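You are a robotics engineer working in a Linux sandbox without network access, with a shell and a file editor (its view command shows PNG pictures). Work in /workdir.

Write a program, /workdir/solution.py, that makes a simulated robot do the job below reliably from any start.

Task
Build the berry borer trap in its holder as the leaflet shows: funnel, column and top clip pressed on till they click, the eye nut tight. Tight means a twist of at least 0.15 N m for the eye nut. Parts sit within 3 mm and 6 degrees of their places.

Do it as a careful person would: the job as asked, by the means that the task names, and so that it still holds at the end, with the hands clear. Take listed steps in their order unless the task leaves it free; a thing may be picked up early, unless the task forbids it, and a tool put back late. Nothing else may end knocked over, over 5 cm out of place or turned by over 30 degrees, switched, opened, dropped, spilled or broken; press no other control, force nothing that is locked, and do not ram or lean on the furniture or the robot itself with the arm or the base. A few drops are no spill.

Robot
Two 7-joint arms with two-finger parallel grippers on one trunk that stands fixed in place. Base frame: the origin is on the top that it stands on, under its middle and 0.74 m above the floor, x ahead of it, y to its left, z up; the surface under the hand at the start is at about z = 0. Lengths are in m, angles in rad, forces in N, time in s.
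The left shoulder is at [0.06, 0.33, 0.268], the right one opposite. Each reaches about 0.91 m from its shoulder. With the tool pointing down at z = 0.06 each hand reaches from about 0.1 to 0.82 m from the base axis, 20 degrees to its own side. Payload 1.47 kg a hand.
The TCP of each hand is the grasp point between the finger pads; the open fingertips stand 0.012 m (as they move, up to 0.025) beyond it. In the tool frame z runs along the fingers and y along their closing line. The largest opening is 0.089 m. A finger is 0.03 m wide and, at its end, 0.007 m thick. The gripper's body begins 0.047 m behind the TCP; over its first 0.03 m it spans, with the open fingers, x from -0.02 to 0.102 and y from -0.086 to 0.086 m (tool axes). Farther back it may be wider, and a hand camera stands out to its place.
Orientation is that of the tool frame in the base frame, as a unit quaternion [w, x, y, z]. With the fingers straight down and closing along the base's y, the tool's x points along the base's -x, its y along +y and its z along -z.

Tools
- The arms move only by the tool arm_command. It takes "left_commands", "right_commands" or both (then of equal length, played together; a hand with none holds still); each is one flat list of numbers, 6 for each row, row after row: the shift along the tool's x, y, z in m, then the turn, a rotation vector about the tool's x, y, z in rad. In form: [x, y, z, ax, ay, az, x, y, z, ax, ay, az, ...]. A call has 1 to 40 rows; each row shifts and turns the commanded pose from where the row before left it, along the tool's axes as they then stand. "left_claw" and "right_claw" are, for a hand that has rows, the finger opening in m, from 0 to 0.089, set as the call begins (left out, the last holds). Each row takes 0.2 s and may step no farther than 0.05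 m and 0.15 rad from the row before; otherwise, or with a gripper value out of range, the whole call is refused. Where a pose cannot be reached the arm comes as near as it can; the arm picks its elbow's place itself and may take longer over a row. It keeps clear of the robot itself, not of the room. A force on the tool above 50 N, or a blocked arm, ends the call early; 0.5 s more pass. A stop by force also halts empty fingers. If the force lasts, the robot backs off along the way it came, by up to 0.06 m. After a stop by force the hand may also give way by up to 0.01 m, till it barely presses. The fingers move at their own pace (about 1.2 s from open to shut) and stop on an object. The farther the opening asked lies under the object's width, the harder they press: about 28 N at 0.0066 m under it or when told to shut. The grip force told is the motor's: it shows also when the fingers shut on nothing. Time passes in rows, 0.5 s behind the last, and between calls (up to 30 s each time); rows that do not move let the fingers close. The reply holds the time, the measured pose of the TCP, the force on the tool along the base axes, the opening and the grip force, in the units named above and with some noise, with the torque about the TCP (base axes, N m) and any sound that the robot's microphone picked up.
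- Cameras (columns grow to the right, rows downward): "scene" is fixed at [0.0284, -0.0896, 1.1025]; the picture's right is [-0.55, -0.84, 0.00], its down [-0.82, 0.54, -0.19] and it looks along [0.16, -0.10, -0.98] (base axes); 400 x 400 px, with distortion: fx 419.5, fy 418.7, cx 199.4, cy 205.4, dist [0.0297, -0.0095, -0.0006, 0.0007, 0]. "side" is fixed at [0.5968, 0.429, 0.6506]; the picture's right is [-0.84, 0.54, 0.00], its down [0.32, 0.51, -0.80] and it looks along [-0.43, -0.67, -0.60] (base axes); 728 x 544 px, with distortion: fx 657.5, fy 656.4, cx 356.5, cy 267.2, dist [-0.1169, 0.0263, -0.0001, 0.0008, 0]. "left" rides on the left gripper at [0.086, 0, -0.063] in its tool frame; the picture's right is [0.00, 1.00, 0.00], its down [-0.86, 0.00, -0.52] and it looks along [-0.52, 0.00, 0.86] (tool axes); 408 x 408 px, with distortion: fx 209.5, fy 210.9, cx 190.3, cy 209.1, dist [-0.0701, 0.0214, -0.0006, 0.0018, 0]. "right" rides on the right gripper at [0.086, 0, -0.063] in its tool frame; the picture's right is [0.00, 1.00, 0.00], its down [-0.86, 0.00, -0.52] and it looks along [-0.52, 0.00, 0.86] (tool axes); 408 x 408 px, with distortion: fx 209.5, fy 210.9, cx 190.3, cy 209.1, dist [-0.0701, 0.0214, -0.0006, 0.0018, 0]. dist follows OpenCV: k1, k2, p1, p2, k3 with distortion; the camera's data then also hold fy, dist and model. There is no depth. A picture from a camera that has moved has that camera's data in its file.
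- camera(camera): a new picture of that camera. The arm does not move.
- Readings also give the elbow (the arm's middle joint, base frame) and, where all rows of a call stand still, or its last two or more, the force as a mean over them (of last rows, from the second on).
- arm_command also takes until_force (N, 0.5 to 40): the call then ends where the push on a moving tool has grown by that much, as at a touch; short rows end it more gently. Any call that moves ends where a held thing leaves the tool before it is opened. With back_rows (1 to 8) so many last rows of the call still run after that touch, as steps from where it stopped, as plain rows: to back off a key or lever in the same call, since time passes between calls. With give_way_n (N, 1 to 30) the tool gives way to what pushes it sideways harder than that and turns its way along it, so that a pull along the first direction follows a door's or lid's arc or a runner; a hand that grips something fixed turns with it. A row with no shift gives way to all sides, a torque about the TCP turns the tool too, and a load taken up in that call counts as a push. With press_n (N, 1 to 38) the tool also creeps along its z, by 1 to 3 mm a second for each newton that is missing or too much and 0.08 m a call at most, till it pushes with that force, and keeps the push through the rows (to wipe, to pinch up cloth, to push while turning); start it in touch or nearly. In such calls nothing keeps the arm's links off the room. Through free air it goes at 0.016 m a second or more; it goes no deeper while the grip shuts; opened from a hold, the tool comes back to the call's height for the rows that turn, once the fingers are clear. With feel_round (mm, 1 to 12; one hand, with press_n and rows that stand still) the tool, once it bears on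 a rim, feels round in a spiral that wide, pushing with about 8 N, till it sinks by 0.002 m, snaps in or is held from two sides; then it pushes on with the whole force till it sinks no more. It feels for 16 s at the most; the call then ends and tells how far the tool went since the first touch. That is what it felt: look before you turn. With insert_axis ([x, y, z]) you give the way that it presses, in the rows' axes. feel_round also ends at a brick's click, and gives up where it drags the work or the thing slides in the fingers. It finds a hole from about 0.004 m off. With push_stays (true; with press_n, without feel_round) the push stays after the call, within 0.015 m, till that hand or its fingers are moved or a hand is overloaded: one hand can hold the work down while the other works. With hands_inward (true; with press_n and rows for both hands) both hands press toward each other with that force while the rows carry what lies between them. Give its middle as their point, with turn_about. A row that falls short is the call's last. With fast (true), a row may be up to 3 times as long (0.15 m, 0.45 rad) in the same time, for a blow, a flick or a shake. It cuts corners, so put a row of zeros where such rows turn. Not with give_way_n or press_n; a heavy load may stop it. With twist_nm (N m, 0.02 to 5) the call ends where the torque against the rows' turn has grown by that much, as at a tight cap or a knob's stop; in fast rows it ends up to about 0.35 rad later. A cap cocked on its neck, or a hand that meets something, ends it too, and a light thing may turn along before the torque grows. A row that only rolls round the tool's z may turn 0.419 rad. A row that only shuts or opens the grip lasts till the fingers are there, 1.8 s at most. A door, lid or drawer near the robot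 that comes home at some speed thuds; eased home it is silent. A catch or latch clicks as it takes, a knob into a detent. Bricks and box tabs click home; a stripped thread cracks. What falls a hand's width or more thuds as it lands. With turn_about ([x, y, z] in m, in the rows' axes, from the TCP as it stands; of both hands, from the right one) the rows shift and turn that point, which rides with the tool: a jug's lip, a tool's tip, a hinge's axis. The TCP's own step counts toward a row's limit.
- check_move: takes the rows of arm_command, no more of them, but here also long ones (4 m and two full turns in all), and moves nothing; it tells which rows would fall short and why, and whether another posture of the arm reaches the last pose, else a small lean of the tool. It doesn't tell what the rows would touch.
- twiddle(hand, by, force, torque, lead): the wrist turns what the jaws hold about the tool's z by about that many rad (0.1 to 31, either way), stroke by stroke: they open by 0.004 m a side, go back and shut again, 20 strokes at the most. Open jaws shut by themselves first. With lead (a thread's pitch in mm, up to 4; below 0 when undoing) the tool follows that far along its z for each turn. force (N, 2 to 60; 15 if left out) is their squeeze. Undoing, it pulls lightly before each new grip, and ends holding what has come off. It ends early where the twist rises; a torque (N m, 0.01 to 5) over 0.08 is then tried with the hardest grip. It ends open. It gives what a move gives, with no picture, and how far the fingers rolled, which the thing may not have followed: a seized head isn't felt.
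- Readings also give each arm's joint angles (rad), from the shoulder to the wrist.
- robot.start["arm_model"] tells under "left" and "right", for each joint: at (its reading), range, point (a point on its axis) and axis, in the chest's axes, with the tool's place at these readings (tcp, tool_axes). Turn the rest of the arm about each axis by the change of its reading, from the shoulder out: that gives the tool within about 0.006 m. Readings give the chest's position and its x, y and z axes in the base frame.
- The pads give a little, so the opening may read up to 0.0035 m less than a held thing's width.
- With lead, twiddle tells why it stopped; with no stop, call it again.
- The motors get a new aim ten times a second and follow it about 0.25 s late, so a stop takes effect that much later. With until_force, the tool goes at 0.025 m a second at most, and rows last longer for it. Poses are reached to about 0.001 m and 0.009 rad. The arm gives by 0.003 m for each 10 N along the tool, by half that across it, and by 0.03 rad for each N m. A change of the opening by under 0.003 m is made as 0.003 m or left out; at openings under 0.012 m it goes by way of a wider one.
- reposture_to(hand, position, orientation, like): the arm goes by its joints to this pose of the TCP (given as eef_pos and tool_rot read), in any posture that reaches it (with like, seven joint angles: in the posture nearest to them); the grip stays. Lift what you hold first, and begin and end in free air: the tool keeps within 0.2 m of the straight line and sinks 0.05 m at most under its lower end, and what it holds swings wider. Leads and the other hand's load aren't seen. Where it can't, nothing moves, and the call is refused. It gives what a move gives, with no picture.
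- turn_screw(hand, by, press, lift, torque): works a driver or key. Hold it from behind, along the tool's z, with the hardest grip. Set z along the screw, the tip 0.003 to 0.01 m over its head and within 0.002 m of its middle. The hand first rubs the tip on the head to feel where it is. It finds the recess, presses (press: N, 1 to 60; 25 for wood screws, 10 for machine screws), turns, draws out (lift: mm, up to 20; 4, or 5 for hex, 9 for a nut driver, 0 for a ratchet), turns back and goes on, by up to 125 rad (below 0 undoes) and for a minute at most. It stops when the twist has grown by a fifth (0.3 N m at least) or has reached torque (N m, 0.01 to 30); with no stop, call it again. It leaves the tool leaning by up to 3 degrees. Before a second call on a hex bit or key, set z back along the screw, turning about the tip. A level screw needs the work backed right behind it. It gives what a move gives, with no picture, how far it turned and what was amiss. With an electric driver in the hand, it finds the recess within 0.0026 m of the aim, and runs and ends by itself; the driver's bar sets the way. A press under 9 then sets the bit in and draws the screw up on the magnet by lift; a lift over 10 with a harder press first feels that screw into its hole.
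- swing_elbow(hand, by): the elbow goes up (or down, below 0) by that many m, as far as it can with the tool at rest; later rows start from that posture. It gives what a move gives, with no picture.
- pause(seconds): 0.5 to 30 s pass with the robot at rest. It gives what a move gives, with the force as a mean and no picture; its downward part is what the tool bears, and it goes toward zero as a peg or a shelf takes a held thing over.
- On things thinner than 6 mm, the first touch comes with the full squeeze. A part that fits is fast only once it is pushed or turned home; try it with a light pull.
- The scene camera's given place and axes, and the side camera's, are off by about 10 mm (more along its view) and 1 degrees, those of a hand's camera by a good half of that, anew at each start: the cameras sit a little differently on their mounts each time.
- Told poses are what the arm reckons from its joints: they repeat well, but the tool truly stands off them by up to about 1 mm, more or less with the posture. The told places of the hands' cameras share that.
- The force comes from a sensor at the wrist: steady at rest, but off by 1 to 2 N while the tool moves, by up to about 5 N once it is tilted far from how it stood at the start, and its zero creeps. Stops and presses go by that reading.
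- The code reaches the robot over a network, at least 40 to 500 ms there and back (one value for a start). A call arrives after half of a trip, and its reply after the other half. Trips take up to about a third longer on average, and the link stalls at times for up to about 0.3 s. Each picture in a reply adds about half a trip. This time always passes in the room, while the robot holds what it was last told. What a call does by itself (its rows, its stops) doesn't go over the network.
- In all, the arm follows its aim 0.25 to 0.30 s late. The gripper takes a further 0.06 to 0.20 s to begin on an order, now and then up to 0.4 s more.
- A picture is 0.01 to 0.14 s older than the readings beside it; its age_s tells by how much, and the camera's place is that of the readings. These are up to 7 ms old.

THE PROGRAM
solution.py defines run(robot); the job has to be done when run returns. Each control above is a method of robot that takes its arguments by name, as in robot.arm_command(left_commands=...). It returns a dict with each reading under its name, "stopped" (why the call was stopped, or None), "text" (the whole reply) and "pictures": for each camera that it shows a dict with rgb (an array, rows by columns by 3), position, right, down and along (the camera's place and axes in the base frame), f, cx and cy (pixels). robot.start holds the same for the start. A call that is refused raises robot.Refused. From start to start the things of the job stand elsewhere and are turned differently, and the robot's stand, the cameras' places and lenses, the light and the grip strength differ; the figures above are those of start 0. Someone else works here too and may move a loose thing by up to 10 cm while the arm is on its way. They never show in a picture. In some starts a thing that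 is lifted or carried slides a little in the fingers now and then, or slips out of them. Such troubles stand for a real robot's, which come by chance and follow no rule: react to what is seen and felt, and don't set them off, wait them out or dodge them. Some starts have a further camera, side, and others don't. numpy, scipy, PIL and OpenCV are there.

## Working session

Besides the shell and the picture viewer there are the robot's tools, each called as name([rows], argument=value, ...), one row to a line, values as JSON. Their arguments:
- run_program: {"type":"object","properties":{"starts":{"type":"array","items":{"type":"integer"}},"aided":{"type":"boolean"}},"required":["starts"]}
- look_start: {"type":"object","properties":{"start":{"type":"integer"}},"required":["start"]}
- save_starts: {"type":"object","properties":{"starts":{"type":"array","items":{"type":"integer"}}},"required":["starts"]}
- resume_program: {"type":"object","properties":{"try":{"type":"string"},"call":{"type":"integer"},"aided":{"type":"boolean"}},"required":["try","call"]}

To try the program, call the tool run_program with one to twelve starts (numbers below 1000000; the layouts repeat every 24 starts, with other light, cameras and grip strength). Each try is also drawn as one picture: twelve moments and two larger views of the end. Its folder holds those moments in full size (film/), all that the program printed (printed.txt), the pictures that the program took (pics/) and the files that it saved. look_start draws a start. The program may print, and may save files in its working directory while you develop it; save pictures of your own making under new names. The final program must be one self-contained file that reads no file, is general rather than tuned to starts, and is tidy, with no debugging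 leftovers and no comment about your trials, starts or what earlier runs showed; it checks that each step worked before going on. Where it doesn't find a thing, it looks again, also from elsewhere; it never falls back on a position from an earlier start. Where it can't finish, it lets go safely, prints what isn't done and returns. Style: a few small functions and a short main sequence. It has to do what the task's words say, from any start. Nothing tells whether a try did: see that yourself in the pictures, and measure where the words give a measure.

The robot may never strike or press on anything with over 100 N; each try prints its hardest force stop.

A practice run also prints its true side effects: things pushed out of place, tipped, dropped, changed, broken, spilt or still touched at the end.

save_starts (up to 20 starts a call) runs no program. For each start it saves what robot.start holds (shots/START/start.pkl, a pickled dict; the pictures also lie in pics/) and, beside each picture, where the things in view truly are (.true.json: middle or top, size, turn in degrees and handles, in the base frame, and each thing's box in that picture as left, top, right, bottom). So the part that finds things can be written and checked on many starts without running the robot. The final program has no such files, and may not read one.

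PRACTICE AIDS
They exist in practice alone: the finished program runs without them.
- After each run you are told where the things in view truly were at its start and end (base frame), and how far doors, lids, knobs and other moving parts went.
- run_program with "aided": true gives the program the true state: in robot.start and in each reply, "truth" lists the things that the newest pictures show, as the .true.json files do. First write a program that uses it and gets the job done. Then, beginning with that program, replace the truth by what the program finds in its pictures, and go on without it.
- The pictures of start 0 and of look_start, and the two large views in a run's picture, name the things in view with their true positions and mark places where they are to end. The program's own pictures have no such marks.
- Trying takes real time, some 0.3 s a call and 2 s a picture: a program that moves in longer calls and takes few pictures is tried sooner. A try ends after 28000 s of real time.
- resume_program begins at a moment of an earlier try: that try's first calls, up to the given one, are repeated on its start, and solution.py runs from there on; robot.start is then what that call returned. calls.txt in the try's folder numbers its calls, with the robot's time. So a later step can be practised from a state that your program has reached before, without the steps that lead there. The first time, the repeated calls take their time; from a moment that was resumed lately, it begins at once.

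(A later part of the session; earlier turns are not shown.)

```bash
cd /workdir; cat src/e_arms.py
```

```text
# ---------------------------------------------------------------- arms

CAMERA = pose((0.086, 0, -0.063), unit(np.array([[0, 1, 0], [-0.856, 0, -0.517], [-0.517, 0, 0.856]])).T)
NO_BALLS = np.zeros((0, 4))
SHY = 0.025  # m more that the links keep from the other arm on the way, lest the robot take a detour of its own


class Chain:
    """Kinematics of one arm, for many postures at once."""

    def __init__(self, start, hand):
        model = start["arm_model"][hand]
        chest = pose(start["chest position"], np.array(start["chest axes"]).T)
        self.at, (self.low, self.high) = np.array(model["at"]), np.array(model["range"]).T
        self.low[1::2] = -1.35, 0.35, 0.15  # shoulder, elbow and wrist keep off their singular postures
        self.points = apply(chest, np.array(model["point"]))
        self.axes = unit(np.array(model["axis"]) @ chest[:3, :3].T)
        self.tool = chest @ pose(model["tcp"], Rotation.from_matrix(np.array(model["tool_axes"]).T).as_matrix())
        x, y, _ = self.points[0]
        self.base = np.array([(x, y, z, 0.066) for z in (0, 0.05, 0.1, 0.15, 0.2)] + [(x - 0.075, y, 0.03, 0.035)])

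    def forward(self, q):
        """Tool poses, joint points and joint axes of the postures q."""
        R, t = np.tile(np.eye(3), (len(q), 1, 1)), np.zeros((len(q), 3))
        points, axes = np.empty((2, len(q), 7, 3))
        for i, angle in enumerate((q - self.at).T):
            points[:, i], axes[:, i] = R @ self.points[i] + t, R @ self.axes[i]
            R = R @ Rotation.from_rotvec(angle[:, None] * self.axes[i]).as_matrix()
            t = points[:, i] - R @ self.points[i]
        T = np.tile(np.eye(4), (len(q), 1, 1))
        T[:, :3, :3], T[:, :3, 3] = R, t
        return T @ self.tool, points, axes

    def spare(self, q):
        """How far each posture is from the nearest joint limit."""
        return np.minimum(q - self.low, self.high - q).min(-1)

    @staticmethod
    def strain(q):
        """How far each posture is among those that the robot may refuse, or swap for others."""
        return np.clip([-0.9 - q[:, 1], 1.1 - q[:, 3], np.minimum(np.abs(q[:, 4]), q[:, 5]) - 1.1], 0, 0.25).sum(0)

    def solve(self, goals, q, rounds=10, swivel=None):
        """Postures near q that reach the goals, and whether they do; swivel draws the third joint to a value."""
        for i in range(rounds):
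            T, points, axes = self.forward(q)
            error = np.c_[goals[:, :3, 3] - T[:, :3, 3], 0.3 * turn_of(goals @ T.transpose(0, 2, 1))][..., None]
            J = np.concatenate([np.cross(axes, T[:, None, :3, 3] - points), 0.3 * axes], 2).transpose(0, 2, 1)
            wish = np.zeros((len(q), 7, 1))
            if swivel is not None and i < rounds - 6:
                wish[:, 2, 0] = swivel - q[:, 2]
            Jt = J.transpose(0, 2, 1)
            step = (wish + Jt @ np.linalg.solve(J @ Jt + 2e-4 * np.eye(6), error - J @ wish))[..., 0]
            q = q + step * np.minimum(1, 0.5 / (np.abs(step).max(1, keepdims=True) + 1e-9))
            if swivel is not None:
                q[:, 4::2] = (q[:, 4::2] + PI * (q[:, 5:6] > 0)) % (2 * PI) - PI
                q[:, 5] = np.abs(q[:, 5])
        return q, (np.linalg.norm(error[..., 0], axis=1) < MM) & (self.spare(q) > 0.07)

    def postures(self, goals):
        """Postures that reach the goals, with several swivels of the elbow, and their goals' indices."""
        index, swivel = np.repeat(np.arange(len(goals)), 3), np.tile([0, -0.6, 0.6], len(goals))
        wrist, sense = goals[index, :3, 3] - 0.25 * goals[index, :3, 2] - self.points[0], np.sign(self.axes[0, 2])
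        q = np.tile([0, -0.2, 0, 1.8, 0, 1.4, 0], (len(index), 1))
        q[:, 0], q[:, 2] = (np.arctan2(wrist[:, 1], wrist[:, 0]) - 0.9 * swivel) * sense, swivel * sense
        roll = self.forward(q)[0][:, :3, :3].transpose(0, 2, 1) @ goals[index, :3, :3]
        q[:, 6] = np.arctan2(roll[:, 1, 0] - roll[:, 0, 1], roll[:, 0, 0] + roll[:, 1, 1]) * sense
        q, good = self.solve(goals[index], q, 22, swivel * sense)
        return index[good], q[good]

    def links(self, q):
        """The tool poses, and balls that cover the shoulder and upper arm, the forearm, and the wrist."""
        T, p, a = self.forward(q)
        upper = [(p[:, 1] + s * a[:, 1], 0.068) for s in (-0.035, 0.035)]
        upper += [(p[:, 1] + s * (p[:, 3] - p[:, 1]), 0.085) for s in (0.35, 0.7)]
        fore = [(p[:, 3] + s * (p[:, 5] - p[:, 3]), r) for s, r in ((0, 0.1), (0.25, 0.1), (0.5, 0.085), (0.75, 0.08))]
        wrist = [(p[:, 5], 0.075)] + [(p[:, 6] - s * T[:, :3, 2], 0.055) for s in (0.1, 0.04)]
        return T, *(np.stack([np.c_[c, np.full(len(q), r)] for c, r in part], 1) for part in (upper, fore, wrist))


class Arm:
    """One arm with its gripper and its camera."""

    def __init__(self, cell, hand):
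        self.cell, self.hand, self.chain, self.camera = cell, hand, Chain(cell.state, hand), Camera()
        self.aim = self.tool  # the commanded pose, from which rows count
        self.load = self.hold = None  # the held thing, and its pose in the tool frame
        self.failures = []  # tool poses that it did not get to

    def reading(self, name):
        return np.array(self.cell.state[f"{self.hand}_{name}"])

    @property
    def other(self):
        return next(arm for arm in self.cell.arms if arm is not self)

    @property
    def tool(self):
        return pose(self.reading("eef_pos"), Rotation.from_quat(np.roll(self.reading("tool_rot"), -1)).as_matrix())

    @property
    def posture(self):
        return self.reading("joint angles")

    @property
    def width(self):
        return float(self.reading("width"))

    def stands_like(self, q):
        """Whether the arm is in a posture, but for a swivel of its elbow."""
        return np.abs(self.posture - q)[1:].max() < 1.3

    def tool_balls(self):
        balls = hand_balls(self.width)
        return np.vstack([balls, carried(self.hold, self.load.kind.shape.balls)]) if self.load else balls

    def body(self, q=None, tool_balls=None):
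        """Balls that cover the arm, its hand and its load: as it stands, or in given postures."""
        T, *links = self.chain.links(self.posture[None] if q is None else q)
        balls = np.concatenate([*links, carried(T, self.tool_balls() if tool_balls is None else tool_balls)], 1)
        return balls[0] if q is None else balls

    def others_balls(self, beside):
        """The part of the other arm that cannot make way, and further balls."""
        chain = self.other.chain
        return np.vstack([chain.base, [*chain.points[1], 0.11]] + ([] if beside is None else [beside]))

    def room(self, q, tool_balls, things, beside=None):
        """For each posture, the least distance to some things, to the robot itself and to further balls."""
        T, upper, fore, wrist = self.chain.links(q)
        hand = np.concatenate([wrist, carried(T, tool_balls)], 1)
        moving = np.concatenate([upper[:, 2:], fore, hand], 1)
        return np.min([room_among(moving, things), room_between(moving, self.others_balls(beside)),
                       room_between(hand, self.chain.base), room_between(hand, upper),
                       room_between(hand[:, 3:], fore[:, :3]) + 0.03], 0)

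    def elbow_room(self, q):
        """For each posture, the least distance between the links of either arm and the other arm."""
        return np.minimum(room_between(self.body(q, NO_BALLS), self.other.body()),
                          room_between(self.body(q), self.other.body(tool_balls=NO_BALLS)))

    def reach(self, ways, tool_balls, things, costs=0.0, beside=None, count=60):
        """For the cheapest of some ways, the best posture to begin each, and the cost: infinite where there is none.

        A way is a row of tool poses, short straight moves apart.
        """
        balls = np.broadcast_to(tool_balls, (len(ways), *tool_balls.shape[-2:]))
        best, totals, costs = np.zeros((len(ways), 7)), np.full(len(ways), np.inf), np.broadcast_to(costs, len(ways))
        tried, others = np.argsort(costs, kind="stable")[:np.isfinite(costs).sum()], self.others_balls(beside)
        for k in (1, 0)[-ways.shape[1]:]:
            hands = carried(ways[tried[:25 * count], k], balls[tried[:25 * count]])
            tried = tried[:25 * count][(room_among(hands, things, MM) > 0) & (room_between(hands, others) > 0)]
        tried = tried[:count]
        if len(tried):
            index, q = self.chain.postures(ways[tried, 0])
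            index, further, room, spare, apart = tried[index], q, np.inf, 0.3, 0.05
            for poses in np.moveaxis(ways[index], 1, 0) if len(q) else ():
                before, (further, good) = further, self.chain.solve(poses, further, 8)
                good &= np.abs(further - before).max(1) < 1
                room = np.minimum(room, np.where(good, self.room(further, balls[index], things, beside), -1))
                spare = np.minimum(spare, self.chain.spare(further))
                apart = np.minimum(apart, room_between(self.body(further, NO_BALLS), others))
            cost = (0.4 * np.abs(q[:, 2]) + 0.1 * np.abs(q[:, 4]) + 0.03 * np.abs(q - self.posture).sum(1)
                    + 3 * (0.3 - spare) + 25 * (0.05 - apart) + np.where(room > 0, 0.004 / (room + 0.003), np.inf))
            order = np.argsort(-cost)
            best[index[order]], totals[index[order]] = q[order], cost[order]
        return best, totals + costs + self.doubts(ways)

    def doubts(self, ways):
        """A cost for each way that is like one that has failed; a smaller one if only the tool's roll differs."""
        costs = np.zeros(len(ways))
        for failed in self.failures:
            distance, angle = gap(ways, failed)
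            costs += (((distance < 0.02) & (lean_of(ways, failed[:3, 2]) < 0.3)) * np.where(angle < 0.3, 2, 0.5)).max(1)
        return costs

    def steer(self, goal, control, **arguments):
        """Call a control that takes the tool toward a pose; tells why the move was stopped, if it was."""
        stopped = self.cell.call(control, **arguments)["stopped"]
        self.aim = between(goal, self.tool, 0.3 if gap(goal, self.tool)[0] < 1.2 * MM and not stopped else 1)
        if self.load:
            self.load.pose = self.tool @ self.hold
        for arm in self.cell.arms:
            if arm.load and arm.width < MM:
                self.cell.lose(arm.load)
        return stopped

    def glide(self, goal, step=0.025, turn=0.1, **options):
        """Move straight toward a pose, in rows of a given size; tells why the move was stopped, if it was."""
        distance, angle = gap(self.aim, goal)
        count = max(1, int(np.ceil(max(distance / step, angle / turn))))
        way = [between(self.aim, goal, i / count) for i in range(min(count, 40) + 1)]
        rows = [inv(a) @ b for a, b in zip(way, way[1:])]
        commands = {f"{self.hand}_commands": [round(float(v), 7) for row in rows for v in (*row[:3, 3], *turn_of(row))]}
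        stopped = self.steer(way[-1], "arm_command", **commands, **options)
        if count > 40 and not stopped and gap(way[-1], self.tool)[0] < 5 * MM:
            return self.glide(goal, step, turn, **options)
        return stopped

    def move(self, goal):
        """Move straight to a pose through free air."""
        for _ in range(2):
            stopped = self.glide(goal)
            if stopped and "left the tool" not in stopped:  # which is also said of a thing that was only pressed on
                break
            if gap(goal, self.tool)[0] < 4 * MM:
                return
        self.failures.append(goal)
        raise Trouble(f"the {self.hand} hand did not get there ({stopped or 'out of reach'})")

    def touch(self, goal, force, step=1.5 * MM):
        """Move slowly toward a pose, till something pushes back; tells whether it did."""
        return bool(self.glide(goal, step, until_force=force))

    def roll(self, goal, step, **options):
        """Roll about the tool's z, in steps of an angle, to a pose; tells whether the twist stopped it."""
        change = inv(self.aim) @ goal
        angle = np.sign(step) * ((np.sign(step) * turn_of(change)[2] + 1) % (2 * PI) - 1)
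        count = max(1, int(np.ceil(angle / step)))
        shifts = [spin(Z, -angle * k / count)[:3, :3] @ change[:3, 3] / count for k in range(count)]
        commands = {f"{self.hand}_commands": np.ravel([(*way, 0, 0, angle / count) for way in shifts]).tolist()}
        return "torque" in (self.steer(goal, "arm_command", **commands, **options) or "")

    def open(self, width):
        if abs(width - self.width) > 1.5 * MM:
            self.glide(self.aim, **{f"{self.hand}_claw": float(np.clip(width, 0, WIDEST))})

    def back_off(self, part):
        """If the hand is close to something, or to where a part was, draw it straight up or back along the fingers."""
        poses = np.array([self.tool, shift(z=0.06) @ self.tool, self.tool @ shift(z=-0.05)])
        things = self.cell.obstacles(part) + ([] if self.cell.carrier(part) else [part])
        room = room_among(carried(poses, self.tool_balls()), things, 0.02)
        if room.argmax():
            self.glide(poses[room.argmax()], 5 * MM, until_force=10)

    def leg_is_free(self, a, b, ends, rooms_at, berth):
        """Whether the joints may run straight from a to b; less room will do near the ends (x, y, z, rooms)."""
        q = np.linspace(a, b, int(np.abs(a - b).max() / 0.04) + 3)
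        path = self.chain.forward(q)[0][:, :3, 3]
        astray = cdist(path, np.linspace(path[0], path[-1], 20)).min(1).max()
        if astray > 0.17 or path[:, 2].min() < min(path[0, 2], path[-1, 2]) - 0.04:
            return False
        need = np.minimum((0.15 * cdist(path, ends[:, :3])[..., None] + ends[:, 3:] - 2 * MM).min(1), berth)
        return (rooms_at(q) > need).all()

    def waypoints(self, ends, count):
        """Postures to travel by: the ends drawn back, up, inward and aside; scattered and tucked ones between them."""
        random, tools = self.cell.random, self.chain.forward(ends)[0]
        inward = np.array([0.35, self.chain.points[0, 1] / 2, 0])
        moved = [pose(rise * Z + pull * (inward - T[:3, 3] * [1, 1, 0])) @ T @ shift(z=-back) for T in tools
                 for back, rise, pull in ((0, 0.05, 0), (0, 0.14, 0), (0.07, 0, 0), (0.12, 0.1, 0), (0, 0.2, 0.4))]
        some = np.maximum(random.integers(-len(ends), len(ends), count // 4), 0)
        moved += [pose(random.normal(0.04 * Z, 0.05)) @ T for T in tools[some]]
        q, good = self.chain.solve(np.array(moved), np.vstack([np.repeat(ends, 5, 0), ends[some]]))
        a, b = random.choice(q[:5], count), random.choice(q[5:5 * len(ends)], count)
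        share, spread = random.uniform((-0.3, 0.1), (1.3, 0.55), (count, 2)).T[..., None]
        scattered = a + np.clip(share, 0, 1) * (b - a) + spread * random.normal(size=(count, 7))
        tucked = (a + random.random((count, 1)) * (b - a))[:count // 4]
        tucked[:, 1:6] = random.uniform((-0.9, 0, 2.2, 0, 1.0), (-0.3, 0, 2.8, 0, 1.7), (len(tucked), 5))
        return np.vstack([q[good], scattered[self.chain.spare(scattered) > 0.07], tucked])

    def run_joints(self, q):
        T = self.chain.forward(q[None])[0][0]
        quaternion = np.roll(Rotation.from_matrix(T[:3, :3]).as_quat(), 1)
        return self.steer(T, "reposture_to", hand=self.hand, position=T[:3, 3].tolist(),
                          orientation=quaternion.tolist(), like=q.tolist())

    def go_by_joints(self, q):
        """Go to a posture, and back if the arm is stopped or takes another one; tells whether it got there."""
        start, stopped = self.posture, None
        with suppress(self.cell.robot.Refused):
            stopped = self.run_joints(q)
            if not stopped and self.stands_like(q):
                return True
            self.failures.append(self.tool)
            stopped = self.run_joints(start) or stopped
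        if stopped or not self.stands_like(start):
            raise Trouble(f"the {self.hand} arm was stopped on its way ({stopped or 'by its posture'})")
        return False

    def travel(self, goals, costs, count, berth):
        """Take a short free way over so many waypoints to a cheap one of some postures; tells which, or None."""
        balls, things, beside = self.tool_balls(), self.cell.obstacles(self.load), self.other.body()

        def rooms_at(q):
            return np.c_[self.room(q, balls, things, beside), self.elbow_room(q) - SHY]

        nodes = np.vstack([self.posture, goals])
        ends = np.c_[self.chain.forward(nodes)[0][:, :3, 3], rooms_at(nodes)]
        costs = np.where(ends[1:, 3] > 0, 4 * costs, np.inf)
        ends, waypoints = ends[np.r_[True, ends[1:, 3] > 0]], self.waypoints(nodes, count)
        nodes = np.vstack([nodes, waypoints[rooms_at(waypoints)[:, 0] > 0.01]])
        power = 1.7 if count > 100 else 1  # in a wide search, short legs are the likelier to be free
        lengths = cdist(*[nodes * [1.5, 1.5, 1, 1, 0.6, 0.6, 0.3]] * 2) ** power + 0.5 + 12 * self.chain.strain(nodes)
        here, free, refused = 0, set(), set()
        for _ in range(3 * count):
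            distances, before = dijkstra(lengths, indices=here, return_predecessors=True)
            totals = distances[1:len(goals) + 1] + costs
            way = [totals.argmin() + 1]
            if way == [here] or np.isinf(totals.min()):
                break
            while way[0] != here:
                way.insert(0, before[way[0]])
            leg = next((leg for leg in zip(way, way[1:]) if leg not in free), None)
            if leg and self.leg_is_free(*nodes[list(leg)], ends, rooms_at, berth):
                free.add(leg)
                continue
            if not leg and self.go_by_joints(nodes[way[1]]):
                here = way[1]
                nodes[here], free = self.posture, {leg for leg in free if here not in leg}
                continue
            if not leg:
                leg = here, way[1]
                if way[1] in refused:
                    lengths[:, way[1]] = np.inf
                    self.failures.append(self.chain.forward(nodes[way[1:2]])[0][0])
                refused.add(way[1])
            lengths[leg] = lengths[leg[::-1]] = np.inf
            lengths[:, list(leg)] += 0.15  # so that a hard goal is given up for an easier one
        return here - 1 if 0 < here <= len(goals) else None

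    def make_room(self, q, way, margin):
        """Have the other arm retire if it is within a margin of a way that begins in a posture."""
        wanted = self.body(self.chain.solve(way, np.tile(q, (len(way), 1)))[0]).reshape(-1, 4)
        if room_between(wanted, self.other.body()) < margin and not self.other.retire(wanted):
            self.retire()
            self.other.retire(wanted)

    def go_to_any(self, ways, costs=0.0, beside=None, tool_balls=None):
        """Go to the beginning of the most convenient of some ways; tells which, or None.

        The other arm makes room, unless the ways are to lead past given balls.
        """
        tool_balls, things = self.tool_balls() if tool_balls is None else tool_balls, self.cell.obstacles(self.load)
        for count, margin, berth in ((50, 0.045, 0.025), (400, 0.3, 0.01)):
            q, totals = self.reach(ways, tool_balls, things, costs, beside, count)
            if beside is None and np.isfinite(totals.min()):
                self.make_room(q[totals.argmin()], ways[totals.argmin()], margin)
                possible = np.where(np.isfinite(totals), costs, np.inf)
                q, totals = self.reach(ways, tool_balls, things, possible, self.other.body(), count)
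            best = np.argsort(totals)[:np.isfinite(totals).sum()]
            best = best[~np.tril(cdist(q[best, :6], q[best, :6]) < 0.3, -1).any(1)][:12]
            reached = self.travel(q[best], totals[best], count // 2 + 20, berth) if len(best) else None
            if reached is not None:
                return best[reached]
        return None

    def retire(self, wanted=NO_BALLS):
        """Go up and aside, out of the other arm's way and of the room that it wants; tells whether it did."""
        choices = np.array(list(itertools.product(range(-15, 106, 20), (0.3, 0.2), (0.35, 0.5), range(4))))
        side, base = np.sign(self.chain.points[0, 1]), self.chain.points[0] * [1, 1, 0]
        goals = np.array([pose(base, side * swing * DEG * Z) @ shift(out, 0, high) @ DOWN @ spin(Z, roll * PI / 2)
                          for swing, out, high, roll in choices])
        costs = np.abs(choices[:, :3] - (55, 0.3, 0.35)) @ (0.01, 2, 2)
        return self.go_to_any(goals[:, None], costs, np.vstack([self.other.body(), wanted])) is not None

    def look(self):
        robot = [self.chain.base, self.body(tool_balls=hand_balls(self.width)[:-2]),
                 self.other.chain.base, self.other.body(tool_balls=hand_balls(self.other.width))]
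        return View(self.cell.call("camera", camera=self.hand)["pictures"][self.hand], self.camera, np.vstack(robot))
```

```bash
cd /workdir; cat src/g_job.py
```

```text
# ---------------------------------------------------------------- the leaflet's steps

@dataclass(eq=False)
class Step:
    """A part's seat. Lengths are in mm."""
    kind: Kind
    on: Kind  # the part that bears it
    place: np.ndarray  # its pose in that part's frame
    entry: float  # how far above its seat it first meets the trap
    low: float  # how far above its seat it may stop and yet be let go
    drop: float = 0.0  # how far above its seat the fingers can go no farther
    wide: float = 0.0  # how far outward it keeps till it enters
    press: tuple = ()  # for a part that clicks: the height and the opening at which the fingertips press on it

    def seats(self, trap, height=0.0, aside=(0, 0)):
        """All poses in which the part sits alike, or is alike so far off its seat."""
        bearer = next(thing for thing in trap if thing.kind is self.on)
        alike = spins(12 if self.kind is NUT else self.kind.symmetry)
        return bearer.pose @ self.place @ pose(np.r_[aside, height] * MM) @ alike

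    def seat(self, trap, part, height=0.0, aside=(0, 0)):
        seats = self.seats(trap, height, aside)
        return seats[gap(seats, part.pose)[1].argmin()]

    def offset(self, trap, part):
        """How far a part is from its seat: sideways and upward."""
        x, y, z = (inv(self.seats(trap)[0]) @ part.pose)[:3, 3] / MM
        return np.hypot(x, y), z

    def bears(self, trap, part, height=2.5):
        """Whether a part stands upright on its seat, or no higher than so far above it."""
        aside, above = self.offset(trap, part)
        return aside < 2.5 and -2.5 < above < height and lean_of(part.pose) < 6 * DEG


STEPS = [Step(JAR, HOLDER, shift(z=8 * MM), entry=25, low=18),
         Step(STRAINER, JAR, shift(z=4 * MM), entry=58, low=30),
         Step(FUNNEL, JAR, shift(z=52 * MM), entry=10, low=6, press=(68.2, 0)),
         Step(COLUMN, FUNNEL, shift(z=50 * MM), entry=18.2, low=10, press=(85, 10)),
         *[Step(VANE, COLUMN, turn @ shift(x=36.8 * MM), entry=73, low=20, wide=2.5) for turn in spins(4)],
         Step(VIAL, COLUMN, shift(z=48 * MM), entry=37, low=28, drop=14),
         Step(CLIP, COLUMN, shift(z=75 * MM), entry=10, low=6, press=(33, 10)),
         Step(ROOF, CLIP, shift(z=18 * MM), entry=39, low=8),
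         Step(NUT, CLIP, shift(z=49 * MM), entry=8, low=5)]

BACK, LIFT, HOVER = 0.07, 0.08, 0.04  # m: before a grip, after it, and over a seat
PITCH = 1 * MM  # of the stud's thread
TIGHT = 0.22  # N m, safely over the 0.15 asked for
PECKS = (0, 0), (0, 0.9), (0, -0.9), (-1, 0), (1, 0), (-0.9, 1.5), (-0.9, -1.5)  # mm beside a seat


# ---------------------------------------------------------------- choosing grips

def tilt_cost(tools):
    return 0.5 * lean_of(tools, -Z) ** 2


def open_hands(grips):
    return hand_balls(grips["width"] + AJAR)


def variants(kind, grips):
    """The grips, once for each turn in which the part looks alike."""
    grips = np.repeat(grips, kind.symmetry)
    grips["tool"] = np.tile(spins(kind.symmetry), (len(grips) // kind.symmetry, 1, 1)) @ grips["tool"]
    return grips


def way_out(cell, part):
    """The shifts that get a part off the bench: straight up, or first aside from under what overhangs it."""
    points, things = np.insert(apply(part.pose, part.kind.shape.edges[0]), 3, 0, axis=1), cell.obstacles(part)[1:]
    for far in (0, 0.03, 0.06):
        slides = far * spins(12 if far else 1)[:, :3, 0]
        paths = np.vstack([np.linspace(0, slides, 8), np.linspace(slides, slides + LIFT * Z, 9)])
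        room = room_among(points + np.insert(paths, 3, 0, axis=2)[:, :, None], things, 0.01)
        free = room.min(0) > min(room[0, 0], 0) - 2 * MM
        if free.any():
            slide = slides[(free + room.mean(0)).argmax()]
            return [pose(slide + rise * Z) for rise in ((MM, LIFT) if far else (LIFT,))]
    return [shift(z=LIFT)]


def grasping_ways(part, grips):
    goals = part.pose @ grips["tool"]
    return np.stack([goals @ shift(z=-BACK), goals], 1)


def picking_ways(cell, part, grips):
    """For each grip, the way in and out; from a rough one the hand does not rise, but draws back along its fingers."""
    ways = grasping_ways(part, grips)
    outs = np.array(way_out(cell, part)) @ ways[:, 1:]
    outs[grips["rough"], -1] = shift(z=-LIFT) @ outs[grips["rough"], -1] @ shift(z=-BACK)
    return np.concatenate([ways, outs], 1)


def setting_ways(cell, step, tools):
    """For tool poses in the part's frame and each seat, the way down to it and off, and the cost of the tool's tilt."""
    goals = (step.seats(cell.trap, step.drop) @ tools[:, None]).reshape(-1, 4, 4)
    above = shift(z=(step.entry - step.drop) * MM + HOVER) @ goals
    return np.stack([above, goals, goals @ shift(z=-0.05)], 1), tilt_cost(goals)


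def setting_costs(cell, arm, step, part, hints, count):
    """For each of a part's grips, the cost of setting it with an arm; those with low hints are tried first."""
    grips = part.kind.grips
    ways, costs = setting_ways(cell, step, grips["tool"])
    seats = len(ways) // len(grips)
    totals = arm.reach(ways, np.repeat(working_hand(grips["width"]), seats, 0), cell.obstacles(part),
                       costs + np.repeat(grips["cost"] + hints, seats), count=count)[1]
    return totals.reshape(-1, seats).min(1) - hints


def takers(kind, costs, givers):
    """The grips that set a part best, and their costs for each giving hand: infinite where the hands would meet."""
    best = np.argsort(costs)[:96 // kind.symmetry]
    grips = kind.grips[best]
    grips["cost"] = costs[best]
    grips = variants(kind, grips)
    hands = carried(grips["tool"], open_hands(grips))
    room = np.array([room_between(hands, giver) for giver in givers])
    return grips, grips["cost"] + np.where(room > MM, 0.004 / np.maximum(room, MM), np.inf)


def plan_pick(cell, step, part):
    """The cost of picking a part, the arm, and grips by which it can be set, if need be by way of the other hand."""
    kind, plans = part.kind, []
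    grips = variants(kind, kind.grips)
    ways = picking_ways(cell, part, grips)
    hints = np.minimum(tilt_cost(ways[:, 1]).reshape(-1, kind.symmetry).min(1), 2)
    for count, handed in ((80, False), (400, True)):
        setting = {arm: setting_costs(cell, arm, step, part, hints, count) if step else kind.grips["cost"]
                   for arm in cell.arms}
        for arm in cell.arms:
            onward = setting[arm]
            if handed:
                givers = carried(kind.grips["tool"], open_hands(kind.grips))
                onward = np.minimum(onward, 2 + kind.grips["cost"] + takers(kind, setting[arm.other], givers)[1].min(1))
            grips["cost"] = tilt_cost(ways[:, 1]) + np.repeat(onward, kind.symmetry)
            totals = arm.reach(ways, open_hands(grips), cell.obstacles(part), grips["cost"], count=count)[1]
            plans.append((totals.min(), arm, grips[totals < totals.min() + 1]))
        plans.sort(key=FIRST)
        if plans[0][0] < 4:
            break
    return plans[0]


def rough_grips(part):
    """Grips from above across any side of a part, good enough to get it out of a corner."""
    shape, grips = part.kind.shape, []
    points, centre = apply(part.pose, shape.edges[0]), apply(part.pose, shape.filling.mean(0))
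    choices = spins(24), np.arange(-3, 4) * 0.3, (0, -0.35, 0.35), (0, -1, 1, -2, 2)
    for turn, tilt, lean, aside in itertools.product(*choices):
        tip = pose(centre) @ turn @ spin(X, lean) @ spin(Y, tilt) @ DOWN @ shift(x=aside * (3 * MM + shape.radius / 6))
        tip = tip @ shift(z=min((tip[2, 3] - 15 * MM * abs(tip[2, 0]) - 0.5 * MM) / -tip[2, 2], 8 * MM))
        x, y, z = apply(inv(tip), points).T
        held, beyond = (y[(np.abs(x) < 15 * MM + more) & (z < more)] for more in (-0.5 * MM, 2 * MM))
        if len(held) and np.ptp(beyond) < min(np.ptp(held) + 6 * MM, WIDEST - AJAR):
            tool = tip @ shift(0, (held.max() + held.min()) / 2, -tip_depth(np.ptp(held)))
            grips.append((inv(part.pose) @ tool, np.ptp(held), tilt_cost(tool) + abs(lean) + 0.3 * abs(aside), True))
    return np.array(grips, GRIP)


def plan_rough_pick(cell, part):
    grips, plans = rough_grips(part), []
    ways = picking_ways(cell, part, grips)
    for arm in cell.arms:
        totals = arm.reach(ways, open_hands(grips), cell.obstacles(part), grips["cost"], count=200)[1]
        plans.append((totals.min(initial=np.inf), arm, grips[np.isfinite(totals)]))
    return min(plans, key=FIRST)


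def choose_grips(cell, step, part):
    """The arm and the grips to pick a part by; rough ones where there are no others, or the best have failed."""
    cost, arm, grips = plan_pick(cell, step, part)
    if arm.doubts(grasping_ways(part, grips)).min(initial=np.inf) >= 1:
        rough_cost, *rough = plan_rough_pick(cell, part)
        if rough_cost + 4.5 < cost:
            return rough
    if not len(grips):
        cell.lose(part, "offers no grip")
    return arm, grips


def meeting_places(cell, giver, grips):
    """Ways for the giver's hand where the other can take its load by one of some grips, and their costs."""
    taker, part = giver.other, giver.load
    poses = np.tile(np.eye(4), (6000, 1, 1))
    poses[:, :3, :3] = Rotation.from_quat(cell.random.normal(size=(len(poses), 4))).as_matrix()
    places = poses[:, :3, 3] = cell.random.uniform((0.22, -0.3, 0.14), (0.5, 0.3, 0.26), (len(poses), 3))
    grips = cell.random.choice(grips, len(poses))
    giving, taking = poses @ inv(giver.hold), poses @ grips["tool"]
    costs = grips["cost"] + 20 * np.maximum(0.18 - np.linalg.norm((places - cell.trap[0].middle)[:, :2], axis=1), 0)
    for arm, tools in ((giver, giving), (taker, taking)):
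        costs += 2 - 2 * (tools[:, :3, 2] * unit(places - arm.chain.points[1] - 0.15 * Z)).sum(1)
    giving, taking = np.stack([giving, giving @ shift(z=-0.05)], 1), np.stack([taking @ shift(z=-BACK), taking], 1)
    takers_q, costs = taker.reach(taking, open_hands(grips), cell.obstacles(part), costs, count=150)
    givers_q, costs = giver.reach(giving, giver.tool_balls(), cell.obstacles(part), costs, count=150)
    good = np.isfinite(costs)
    links = giver.body(givers_q[good], NO_BALLS), taker.body(takers_q[good], NO_BALLS)
    costs[good] += np.where(room_between(*links) > 0.02, 0, np.inf)
    return giving, costs


# ---------------------------------------------------------------- handling parts

def grasp(arm, part, grip):
    """Go in along the fingers and shut them on a part."""
    goal = part.pose @ grip["tool"]
    arm.move(goal @ shift(z=-0.8 * BACK))
    arm.touch(goal, 6, 5 * MM)
    if gap(goal, arm.tool)[0] < 3 * MM:
        arm.open(0)
        width = arm.width
        if width > MM and (grip["rough"] or -4 * MM < width - grip["width"] < 2.5 * MM):
            arm.load, arm.hold = part, inv(grip["tool"])
            return
        arm.open(max(width, grip["width"]) + AJAR)
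    arm.failures.append(goal)
    arm.glide(goal @ shift(z=-BACK))
    raise Trouble(f"the {arm.hand} hand got no hold of the {part.name}")


def release(arm):
    arm.load = None
    arm.open(arm.width + AJAR)
    arm.move(arm.aim @ shift(z=-0.05))


def bring_a_hand(cell, ways, width, costs=0.0):
    """Bring one of the hands, opened so far, to the beginning of one of some ways; returns the arm and the way."""
    for arm in sorted(cell.arms, key=lambda arm: gap(arm.tool, ways[0, 0])[0] + lean_of(arm.tool, -Z)):
        best = arm.go_to_any(ways, costs, tool_balls=hand_balls(width))
        if best is not None:
            arm.open(width)
            return arm, ways[best]
    raise Trouble("no hand can get at the part")


def pick(cell, step, part):
    """Look at a part from close by, and lift it."""
    for _ in range(4):
        arm, grips = choose_grips(cell, step, part)
        ways = picking_ways(cell, part, grips)
        arm.open(grips["width"].min() + AJAR)
        best = arm.go_to_any(ways, grips["cost"], tool_balls=open_hands(grips))
        if best is None:
            arm.failures += list(ways[:, 0])
            continue
        arm.open(grips[best]["width"] + AJAR)
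        if not cell.see_again(part, [arm.look()]):
            cell.lose(part)
        alike = variants(part.kind, grips[[best]])
        ways = picking_ways(cell, part, alike)
        best = gap(ways[:, 0], arm.tool)[1].argmin()
        room = room_among(carried(ways[best, 1], open_hands(alike[best])), cell.obstacles(part))
        if is_near(ways[best, 0], arm.tool) and room > -MM:
            grasp(arm, part, alike[best])
            for out in ways[best, 2:]:
                arm.glide(out)
            if not alike[best]["rough"]:
                return arm
            put_down(cell, arm)
            cell.lose(part, "was moved into the open")
    raise Trouble(f"the {part.name} could not be picked")


def hand_over(cell, step, giver):
    """Pass a part to the other hand, in a grip by which it can be set."""
    taker, part = giver.other, giver.load

    def givers_hand():
        return carried(inv(giver.hold), hand_balls(giver.width + AJAR))

    setting = setting_costs(cell, taker, step, part, 0, 400)
    for _ in range(4):
        grips, (costs,) = takers(part.kind, setting, [givers_hand()])
        grips["cost"] = costs
        grips = grips[costs < costs.min() + 0.5]
        if not len(grips) or giver.go_to_any(*meeting_places(cell, giver, grips)) is None:
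            continue
        links = giver.body(tool_balls=NO_BALLS)
        best = taker.go_to_any(grasping_ways(part, grips), grips["cost"], links, open_hands(grips))
        if best is None:
            giver.failures.append(giver.tool)
            continue
        taker.open(grips[best]["width"] + AJAR)
        if not cell.see_load(giver, [taker.look(), giver.look()]):
            break
        room = room_between(carried(grips[best]["tool"], open_hands(grips[best])), givers_hand())
        if is_near(grasping_ways(part, grips)[best, 0], taker.tool) and room > -MM:
            grasp(taker, part, grips[best])
            return release(giver)
    put_down(cell, giver)
    raise Trouble(f"the {part.name} could not be passed to the other hand")


def put_down(cell, arm):
    """Lay a held part on a free place of the bench, between the robot and the leaflet."""
    part, kind = arm.load, arm.load.kind
    leaflet = next(thing for thing in cell.things if thing.kind is LEAFLET)
    corners = [each.chain.base[0, :3] for each in cell.arms] + [apply(leaflet.pose, x * X) for x in (-0.3, 0.3)]
    spots = cell.random.dirichlet([0.7] * 4, 400) @ corners * [1, 1, 0]
    balls = np.c_[spots + 0.06 * Z, np.full(len(spots), kind.shape.radius)][:, None]
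    room = np.minimum(room_among(balls, cell.obstacles(part)[1:], 0.07),
                      room_between(balls, np.vstack([each.chain.base for each in cell.arms])) - 0.08)
    far = np.abs(np.linalg.norm(spots - cell.trap[0].middle, axis=1) - 0.22)
    spots = spots[np.argsort(far - 10 * room)[:5]]
    places, costs = zip(*[(pose(spot) @ turn @ rest @ like, 0.3 * min(i, 1)) for spot in spots for turn in spins(8)
                          for i, rest in enumerate(kind.rests) for like in spins(kind.symmetry)])
    anyhow = [pose(spot + kind.shape.radius * Z) @ turn @ DOWN @ arm.hold for spot in spots for turn in spins(8)]
    goals = np.array([*places, *anyhow]) @ inv(arm.hold)
    ways = np.stack([shift(z=HOVER + kind.shape.radius) @ goals, goals, goals @ shift(z=-0.05)], 1)
    costs = tilt_cost(goals) + [*costs, *[4] * len(anyhow)]
    best = arm.go_to_any(ways, costs, tool_balls=hand_balls(arm.width + AJAR))
    if best is None:
        raise Trouble(f"there is no way to put the {part.name} down")
    arm.touch(shift(z=-0.06) @ goals[best], 3, 2.5 * MM)
    release(arm)
    part.pose = goals[best] @ arm.hold


def clear_holder(cell, parts):
    """Move aside the parts that the growing trap would make hard to get at."""
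    later = copy.copy(cell)
    later.trap = cell.trap[:1]
    for done, (step, part) in enumerate(zip(STEPS, parts)):
        later.things = [thing for thing in cell.things if thing not in parts[:done]] + later.trap[1:]
        if np.linalg.norm(part.middle - cell.trap[0].middle) < 0.17 and done > 2 and part.kind is not VANE:
            if plan_pick(later, step, part)[0] > max(plan_pick(cell, None, part)[0] + 4.5, 6):
                persist(cell, part, lambda: put_down(cell, cell.carrier(part) or pick(cell, None, part)))
        later.trap.append(Thing(step.kind, step.seats(later.trap)[0]))


# ---------------------------------------------------------------- setting parts

def watch(cell, arm, step, shunned):
    """A picture from the other hand of where a part enters its seat."""
    seat = step.seats(cell.trap)[0]
    body = arm.body(tool_balls=hand_balls(arm.width + AJAR))
    down = min(0.0, seat[2, 3] - arm.load.pose[2, 3]) * Z
    beside = np.vstack([body + [*way, 4 * MM] for way in (0 * down, down / 2, down, down - 0.05 * arm.tool[:3, 2])])
    arm.other.open(WIDEST)
    return cell.look_at(apply(seat, (step.entry + 10) * MM * Z), 0.19, 0.4, [shunned], [arm.other], beside)


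def tool_over(cell, arm, step, height, aside=(0, 0)):
    """The tool pose that puts the load so many mm off its seat."""
    return step.seat(cell.trap, arm.load, height, aside) @ inv(arm.hold)


def present(cell, step, part):
    """Bring a held part over its seat and measure it there from several sides; returns the arm that holds it."""
    for _ in range(4):
        arm = cell.carrier(part)
        ways, costs = setting_ways(cell, step, inv(arm.hold)[None])
        hand = working_hand(arm.width)
        if arm.go_to_any(ways, np.where(costs + arm.doubts(ways) < 3, costs, np.inf), tool_balls=hand) is None:
            hand_over(cell, step, arm)
            continue
        views = watch(cell, arm, step, np.cross(Z, arm.tool[:3, 1])) + [arm.look()]
        if not cell.see_load(arm, views):
            views += watch(cell, arm, step, views[0].eye - part.middle)
            if not cell.see_load(arm, views):
                put_down(cell, arm)
                raise Trouble(f"the {part.name} does not show in the hand")
        room = room_among(carried(tool_over(cell, arm, step, step.low - 3), hand), cell.obstacles(part))
        if is_near(tool_over(cell, arm, step, step.entry + HOVER / MM), arm.tool) and room > 0:
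            close = step.entry + 10, (step.wide, 0)
            arm.touch(tool_over(cell, arm, step, *close), 4, 5 * MM)
            views = [arm.other.look()]
            views += watch(cell, arm, step, views[0].eye - part.middle) + [arm.look()]
            if cell.see_load(arm, views) and gap(step.seat(cell.trap, part, *close), part.pose)[0] < 4 * MM:
                return arm
            arm.touch(shift(z=HOVER) @ arm.aim, 6, 5 * MM)
    raise Trouble(f"the {part.name} could not be brought over its seat")


def lower(cell, arm, step):
    """Lower a held part into its seat; where it catches, try a little to the sides."""
    part, height = arm.load, step.entry
    for aside in PECKS:
        arm.touch(tool_over(cell, arm, step, height + 3, aside), 5)
        free = arm.reading("force")[2]
        arm.touch(tool_over(cell, arm, step, step.drop - 3, aside), 3)
        height = step.offset(cell.trap, part)[1]
        if height < step.low:
            return
        arm.touch(tool_over(cell, arm, step, height + 3, aside), 8)
        if step.kind is NUT and arm.reading("force")[2] < free - 1.4:  # it is on the thread: the trap hangs on it
            arm.glide(tool_over(cell, arm, step, height, aside))
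            return
    arm.failures.append(tool_over(cell, arm, step, step.drop))
    arm.touch(tool_over(cell, arm, step, step.entry + 25), 8, 5 * MM)
    raise Trouble(f"the {part.name} catches {height:.0f} mm above its seat")


def press_home(cell, step, part):
    """Press on a part with the fingertips till it clicks."""
    height, width = np.array(step.press) * MM
    goals = part.pose @ spins(4) @ shift(z=height) @ DOWN @ shift(z=-tip_depth(width))
    arm, way = bring_a_hand(cell, np.stack([shift(z=z) @ goals for z in (0.025, 3 * MM)], 1), width)
    arm.touch(shift(z=-0.01) @ way[1], 4)
    for force in (18, 28, 38):
        if not cell.heard("snap"):
            cell.call("arm_command", **{f"{arm.hand}_commands": [0.0] * 6 * 10}, press_n=force)
    arm.move(shift(z=0.025) @ way[0])


def screw(cell, part):
    """Turn the nut down the stud by half turns till it is tight."""
    askew = np.repeat([0, 0.33, -0.33], 2)  # if the wrist's range asks for it: the grip turns the loose nut straight
    turns = [spin(Z, k * PI + angle) for k, angle in enumerate(askew)]
    goals = part.pose @ turns @ shift(z=17 * MM) @ DOWN @ shift(z=-tip_depth(6 * MM))
    rolls = [goals @ spin(Z, angle) for angle in np.linspace(0, PI + 0.3, 5)]
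    arm, way = bring_a_hand(cell, np.stack([shift(z=HOVER) @ goals, *rolls], 1), 0.04, 3 * np.abs(askew))
    arm.touch(way[1], 4, 5 * MM)
    tight, strokes = False, 0
    while not tight and strokes < 14:
        start = way[1] @ shift(z=min(strokes, 8) * PITCH / 2)
        arm.roll(start, -0.4)
        arm.open(0)
        tight = (arm.roll(start @ shift(z=PITCH / 2) @ spin(Z, PI), 0.1, twist_nm=TIGHT)
                 and arm.roll(arm.aim @ spin(Z, 0.3), 0.02, twist_nm=TIGHT))
        arm.open(0.04)
        strokes += 1
    arm.move(shift(z=0.05) @ arm.aim)
    if not tight:
        raise Trouble("the eye nut does not get tight")


def is_seated(cell, step, part, views):
    """Fit a part that was let go at its seat to the pictures; tells whether it sits there."""
    seat = part.pose = step.seat(cell.trap, part)
    fit(views, cell.trap, cell.trap_slacks(), cell.things)
    upright = pose(part.middle, seat[:3, :3]) @ spin(X, PI / 2)
    rating = search(part, views, cell.things, upright, 16 * MM, 0, (3 * MM, 1), trust=1.2)
    return rating > PLAUSIBLE and step.bears(cell.trap, part)


def check_seat(cell, step, part):
    """Make sure that a part sits in its place, looking from more sides while it does not seem to."""
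    views, middle = [arm.look() for arm in cell.arms], part.middle
    for looks in range(3):
        if looks:
            views += cell.look_at(middle, 0.19, 0.5, [views[-1].eye - middle])
        if is_seated(cell, step, part, views):
            return
    cell.lose(part)


def check_trap(cell):
    """Make sure that nothing that had clicked on has come off."""
    if cell.heard("pop"):
        cell.trap = [thing for thing in cell.trap if thing.kind in (HOLDER, JAR, STRAINER)]
        raise Trouble("the trap has come apart")


def set_part(cell, step, part):
    if not cell.carrier(part) and not step.bears(cell.trap, part, step.low if step.press or step.kind is NUT else 2.5):
        pick(cell, step, part)
    if cell.carrier(part):
        arm = present(cell, step, part)
        check_trap(cell)
        lower(cell, arm, step)
        release(arm)
    if step.press and not cell.heard("snap"):
        press_home(cell, step, part)
    if step.kind is NUT:
        screw(cell, part)
    if not (step.press and cell.heard("snap")):
        check_seat(cell, step, part)
        if step.press:
            raise Trouble(f"the {part.name} did not click")
    check_trap(cell)
    part.pose = step.seat(cell.trap, part)
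    cell.trap.append(part)


def persist(cell, part, work, seats=()):
    """Do some work with a part; after each trouble, draw the hands back, find the part if it is lost, and try again."""
    for _ in range(14):
        try:
            if part not in cell.things:
                slots = [slot for slot in cell.slots if all(gap(slot, thing.pose)[0] > 8 * MM for thing in cell.things)]
                cell.seek(part, [*seats] + (slots if part.kind is VANE else []))
            return work()
        except Trouble as trouble:
            print(trouble)
            for arm in cell.arms:
                arm.back_off(part)
            check_trap(cell)
    raise Trouble(f"the {part.name} could not be handled")


def mount(cell, step, part):
    cell.sounds.clear()
    for arm in cell.arms:
        arm.failures.clear()
    persist(cell, part, lambda: set_part(cell, step, part), step.seats(cell.trap)[:1])


def stand_clear(cell):
    """Lay down whatever is still held, and take the hands away from the work."""
    for arm in cell.arms:
        try:
            if arm.load:
                put_down(cell, arm)
            arm.retire()
        except Trouble as trouble:
            print(trouble)


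def run(robot):
    cell = Cell(robot)
    try:
        found = cell.survey([FUNNEL, ROOF, JAR, COLUMN, CLIP, STRAINER, VIAL, NUT])
        parts = sorted(found, key=lambda part: [step.kind for step in STEPS].index(part.kind))
        clear_holder(cell, parts)
        for step, part in zip(STEPS, parts):
            mount(cell, step, part)
    except (Trouble, robot.Refused) as trouble:
        left = [step.kind.name for step in STEPS[len(cell.trap[1:]):]]
        print(f"Stopped: {trouble}. Not done: {', '.join(left)}.")
    if cell.trap:
        stand_clear(cell)
```

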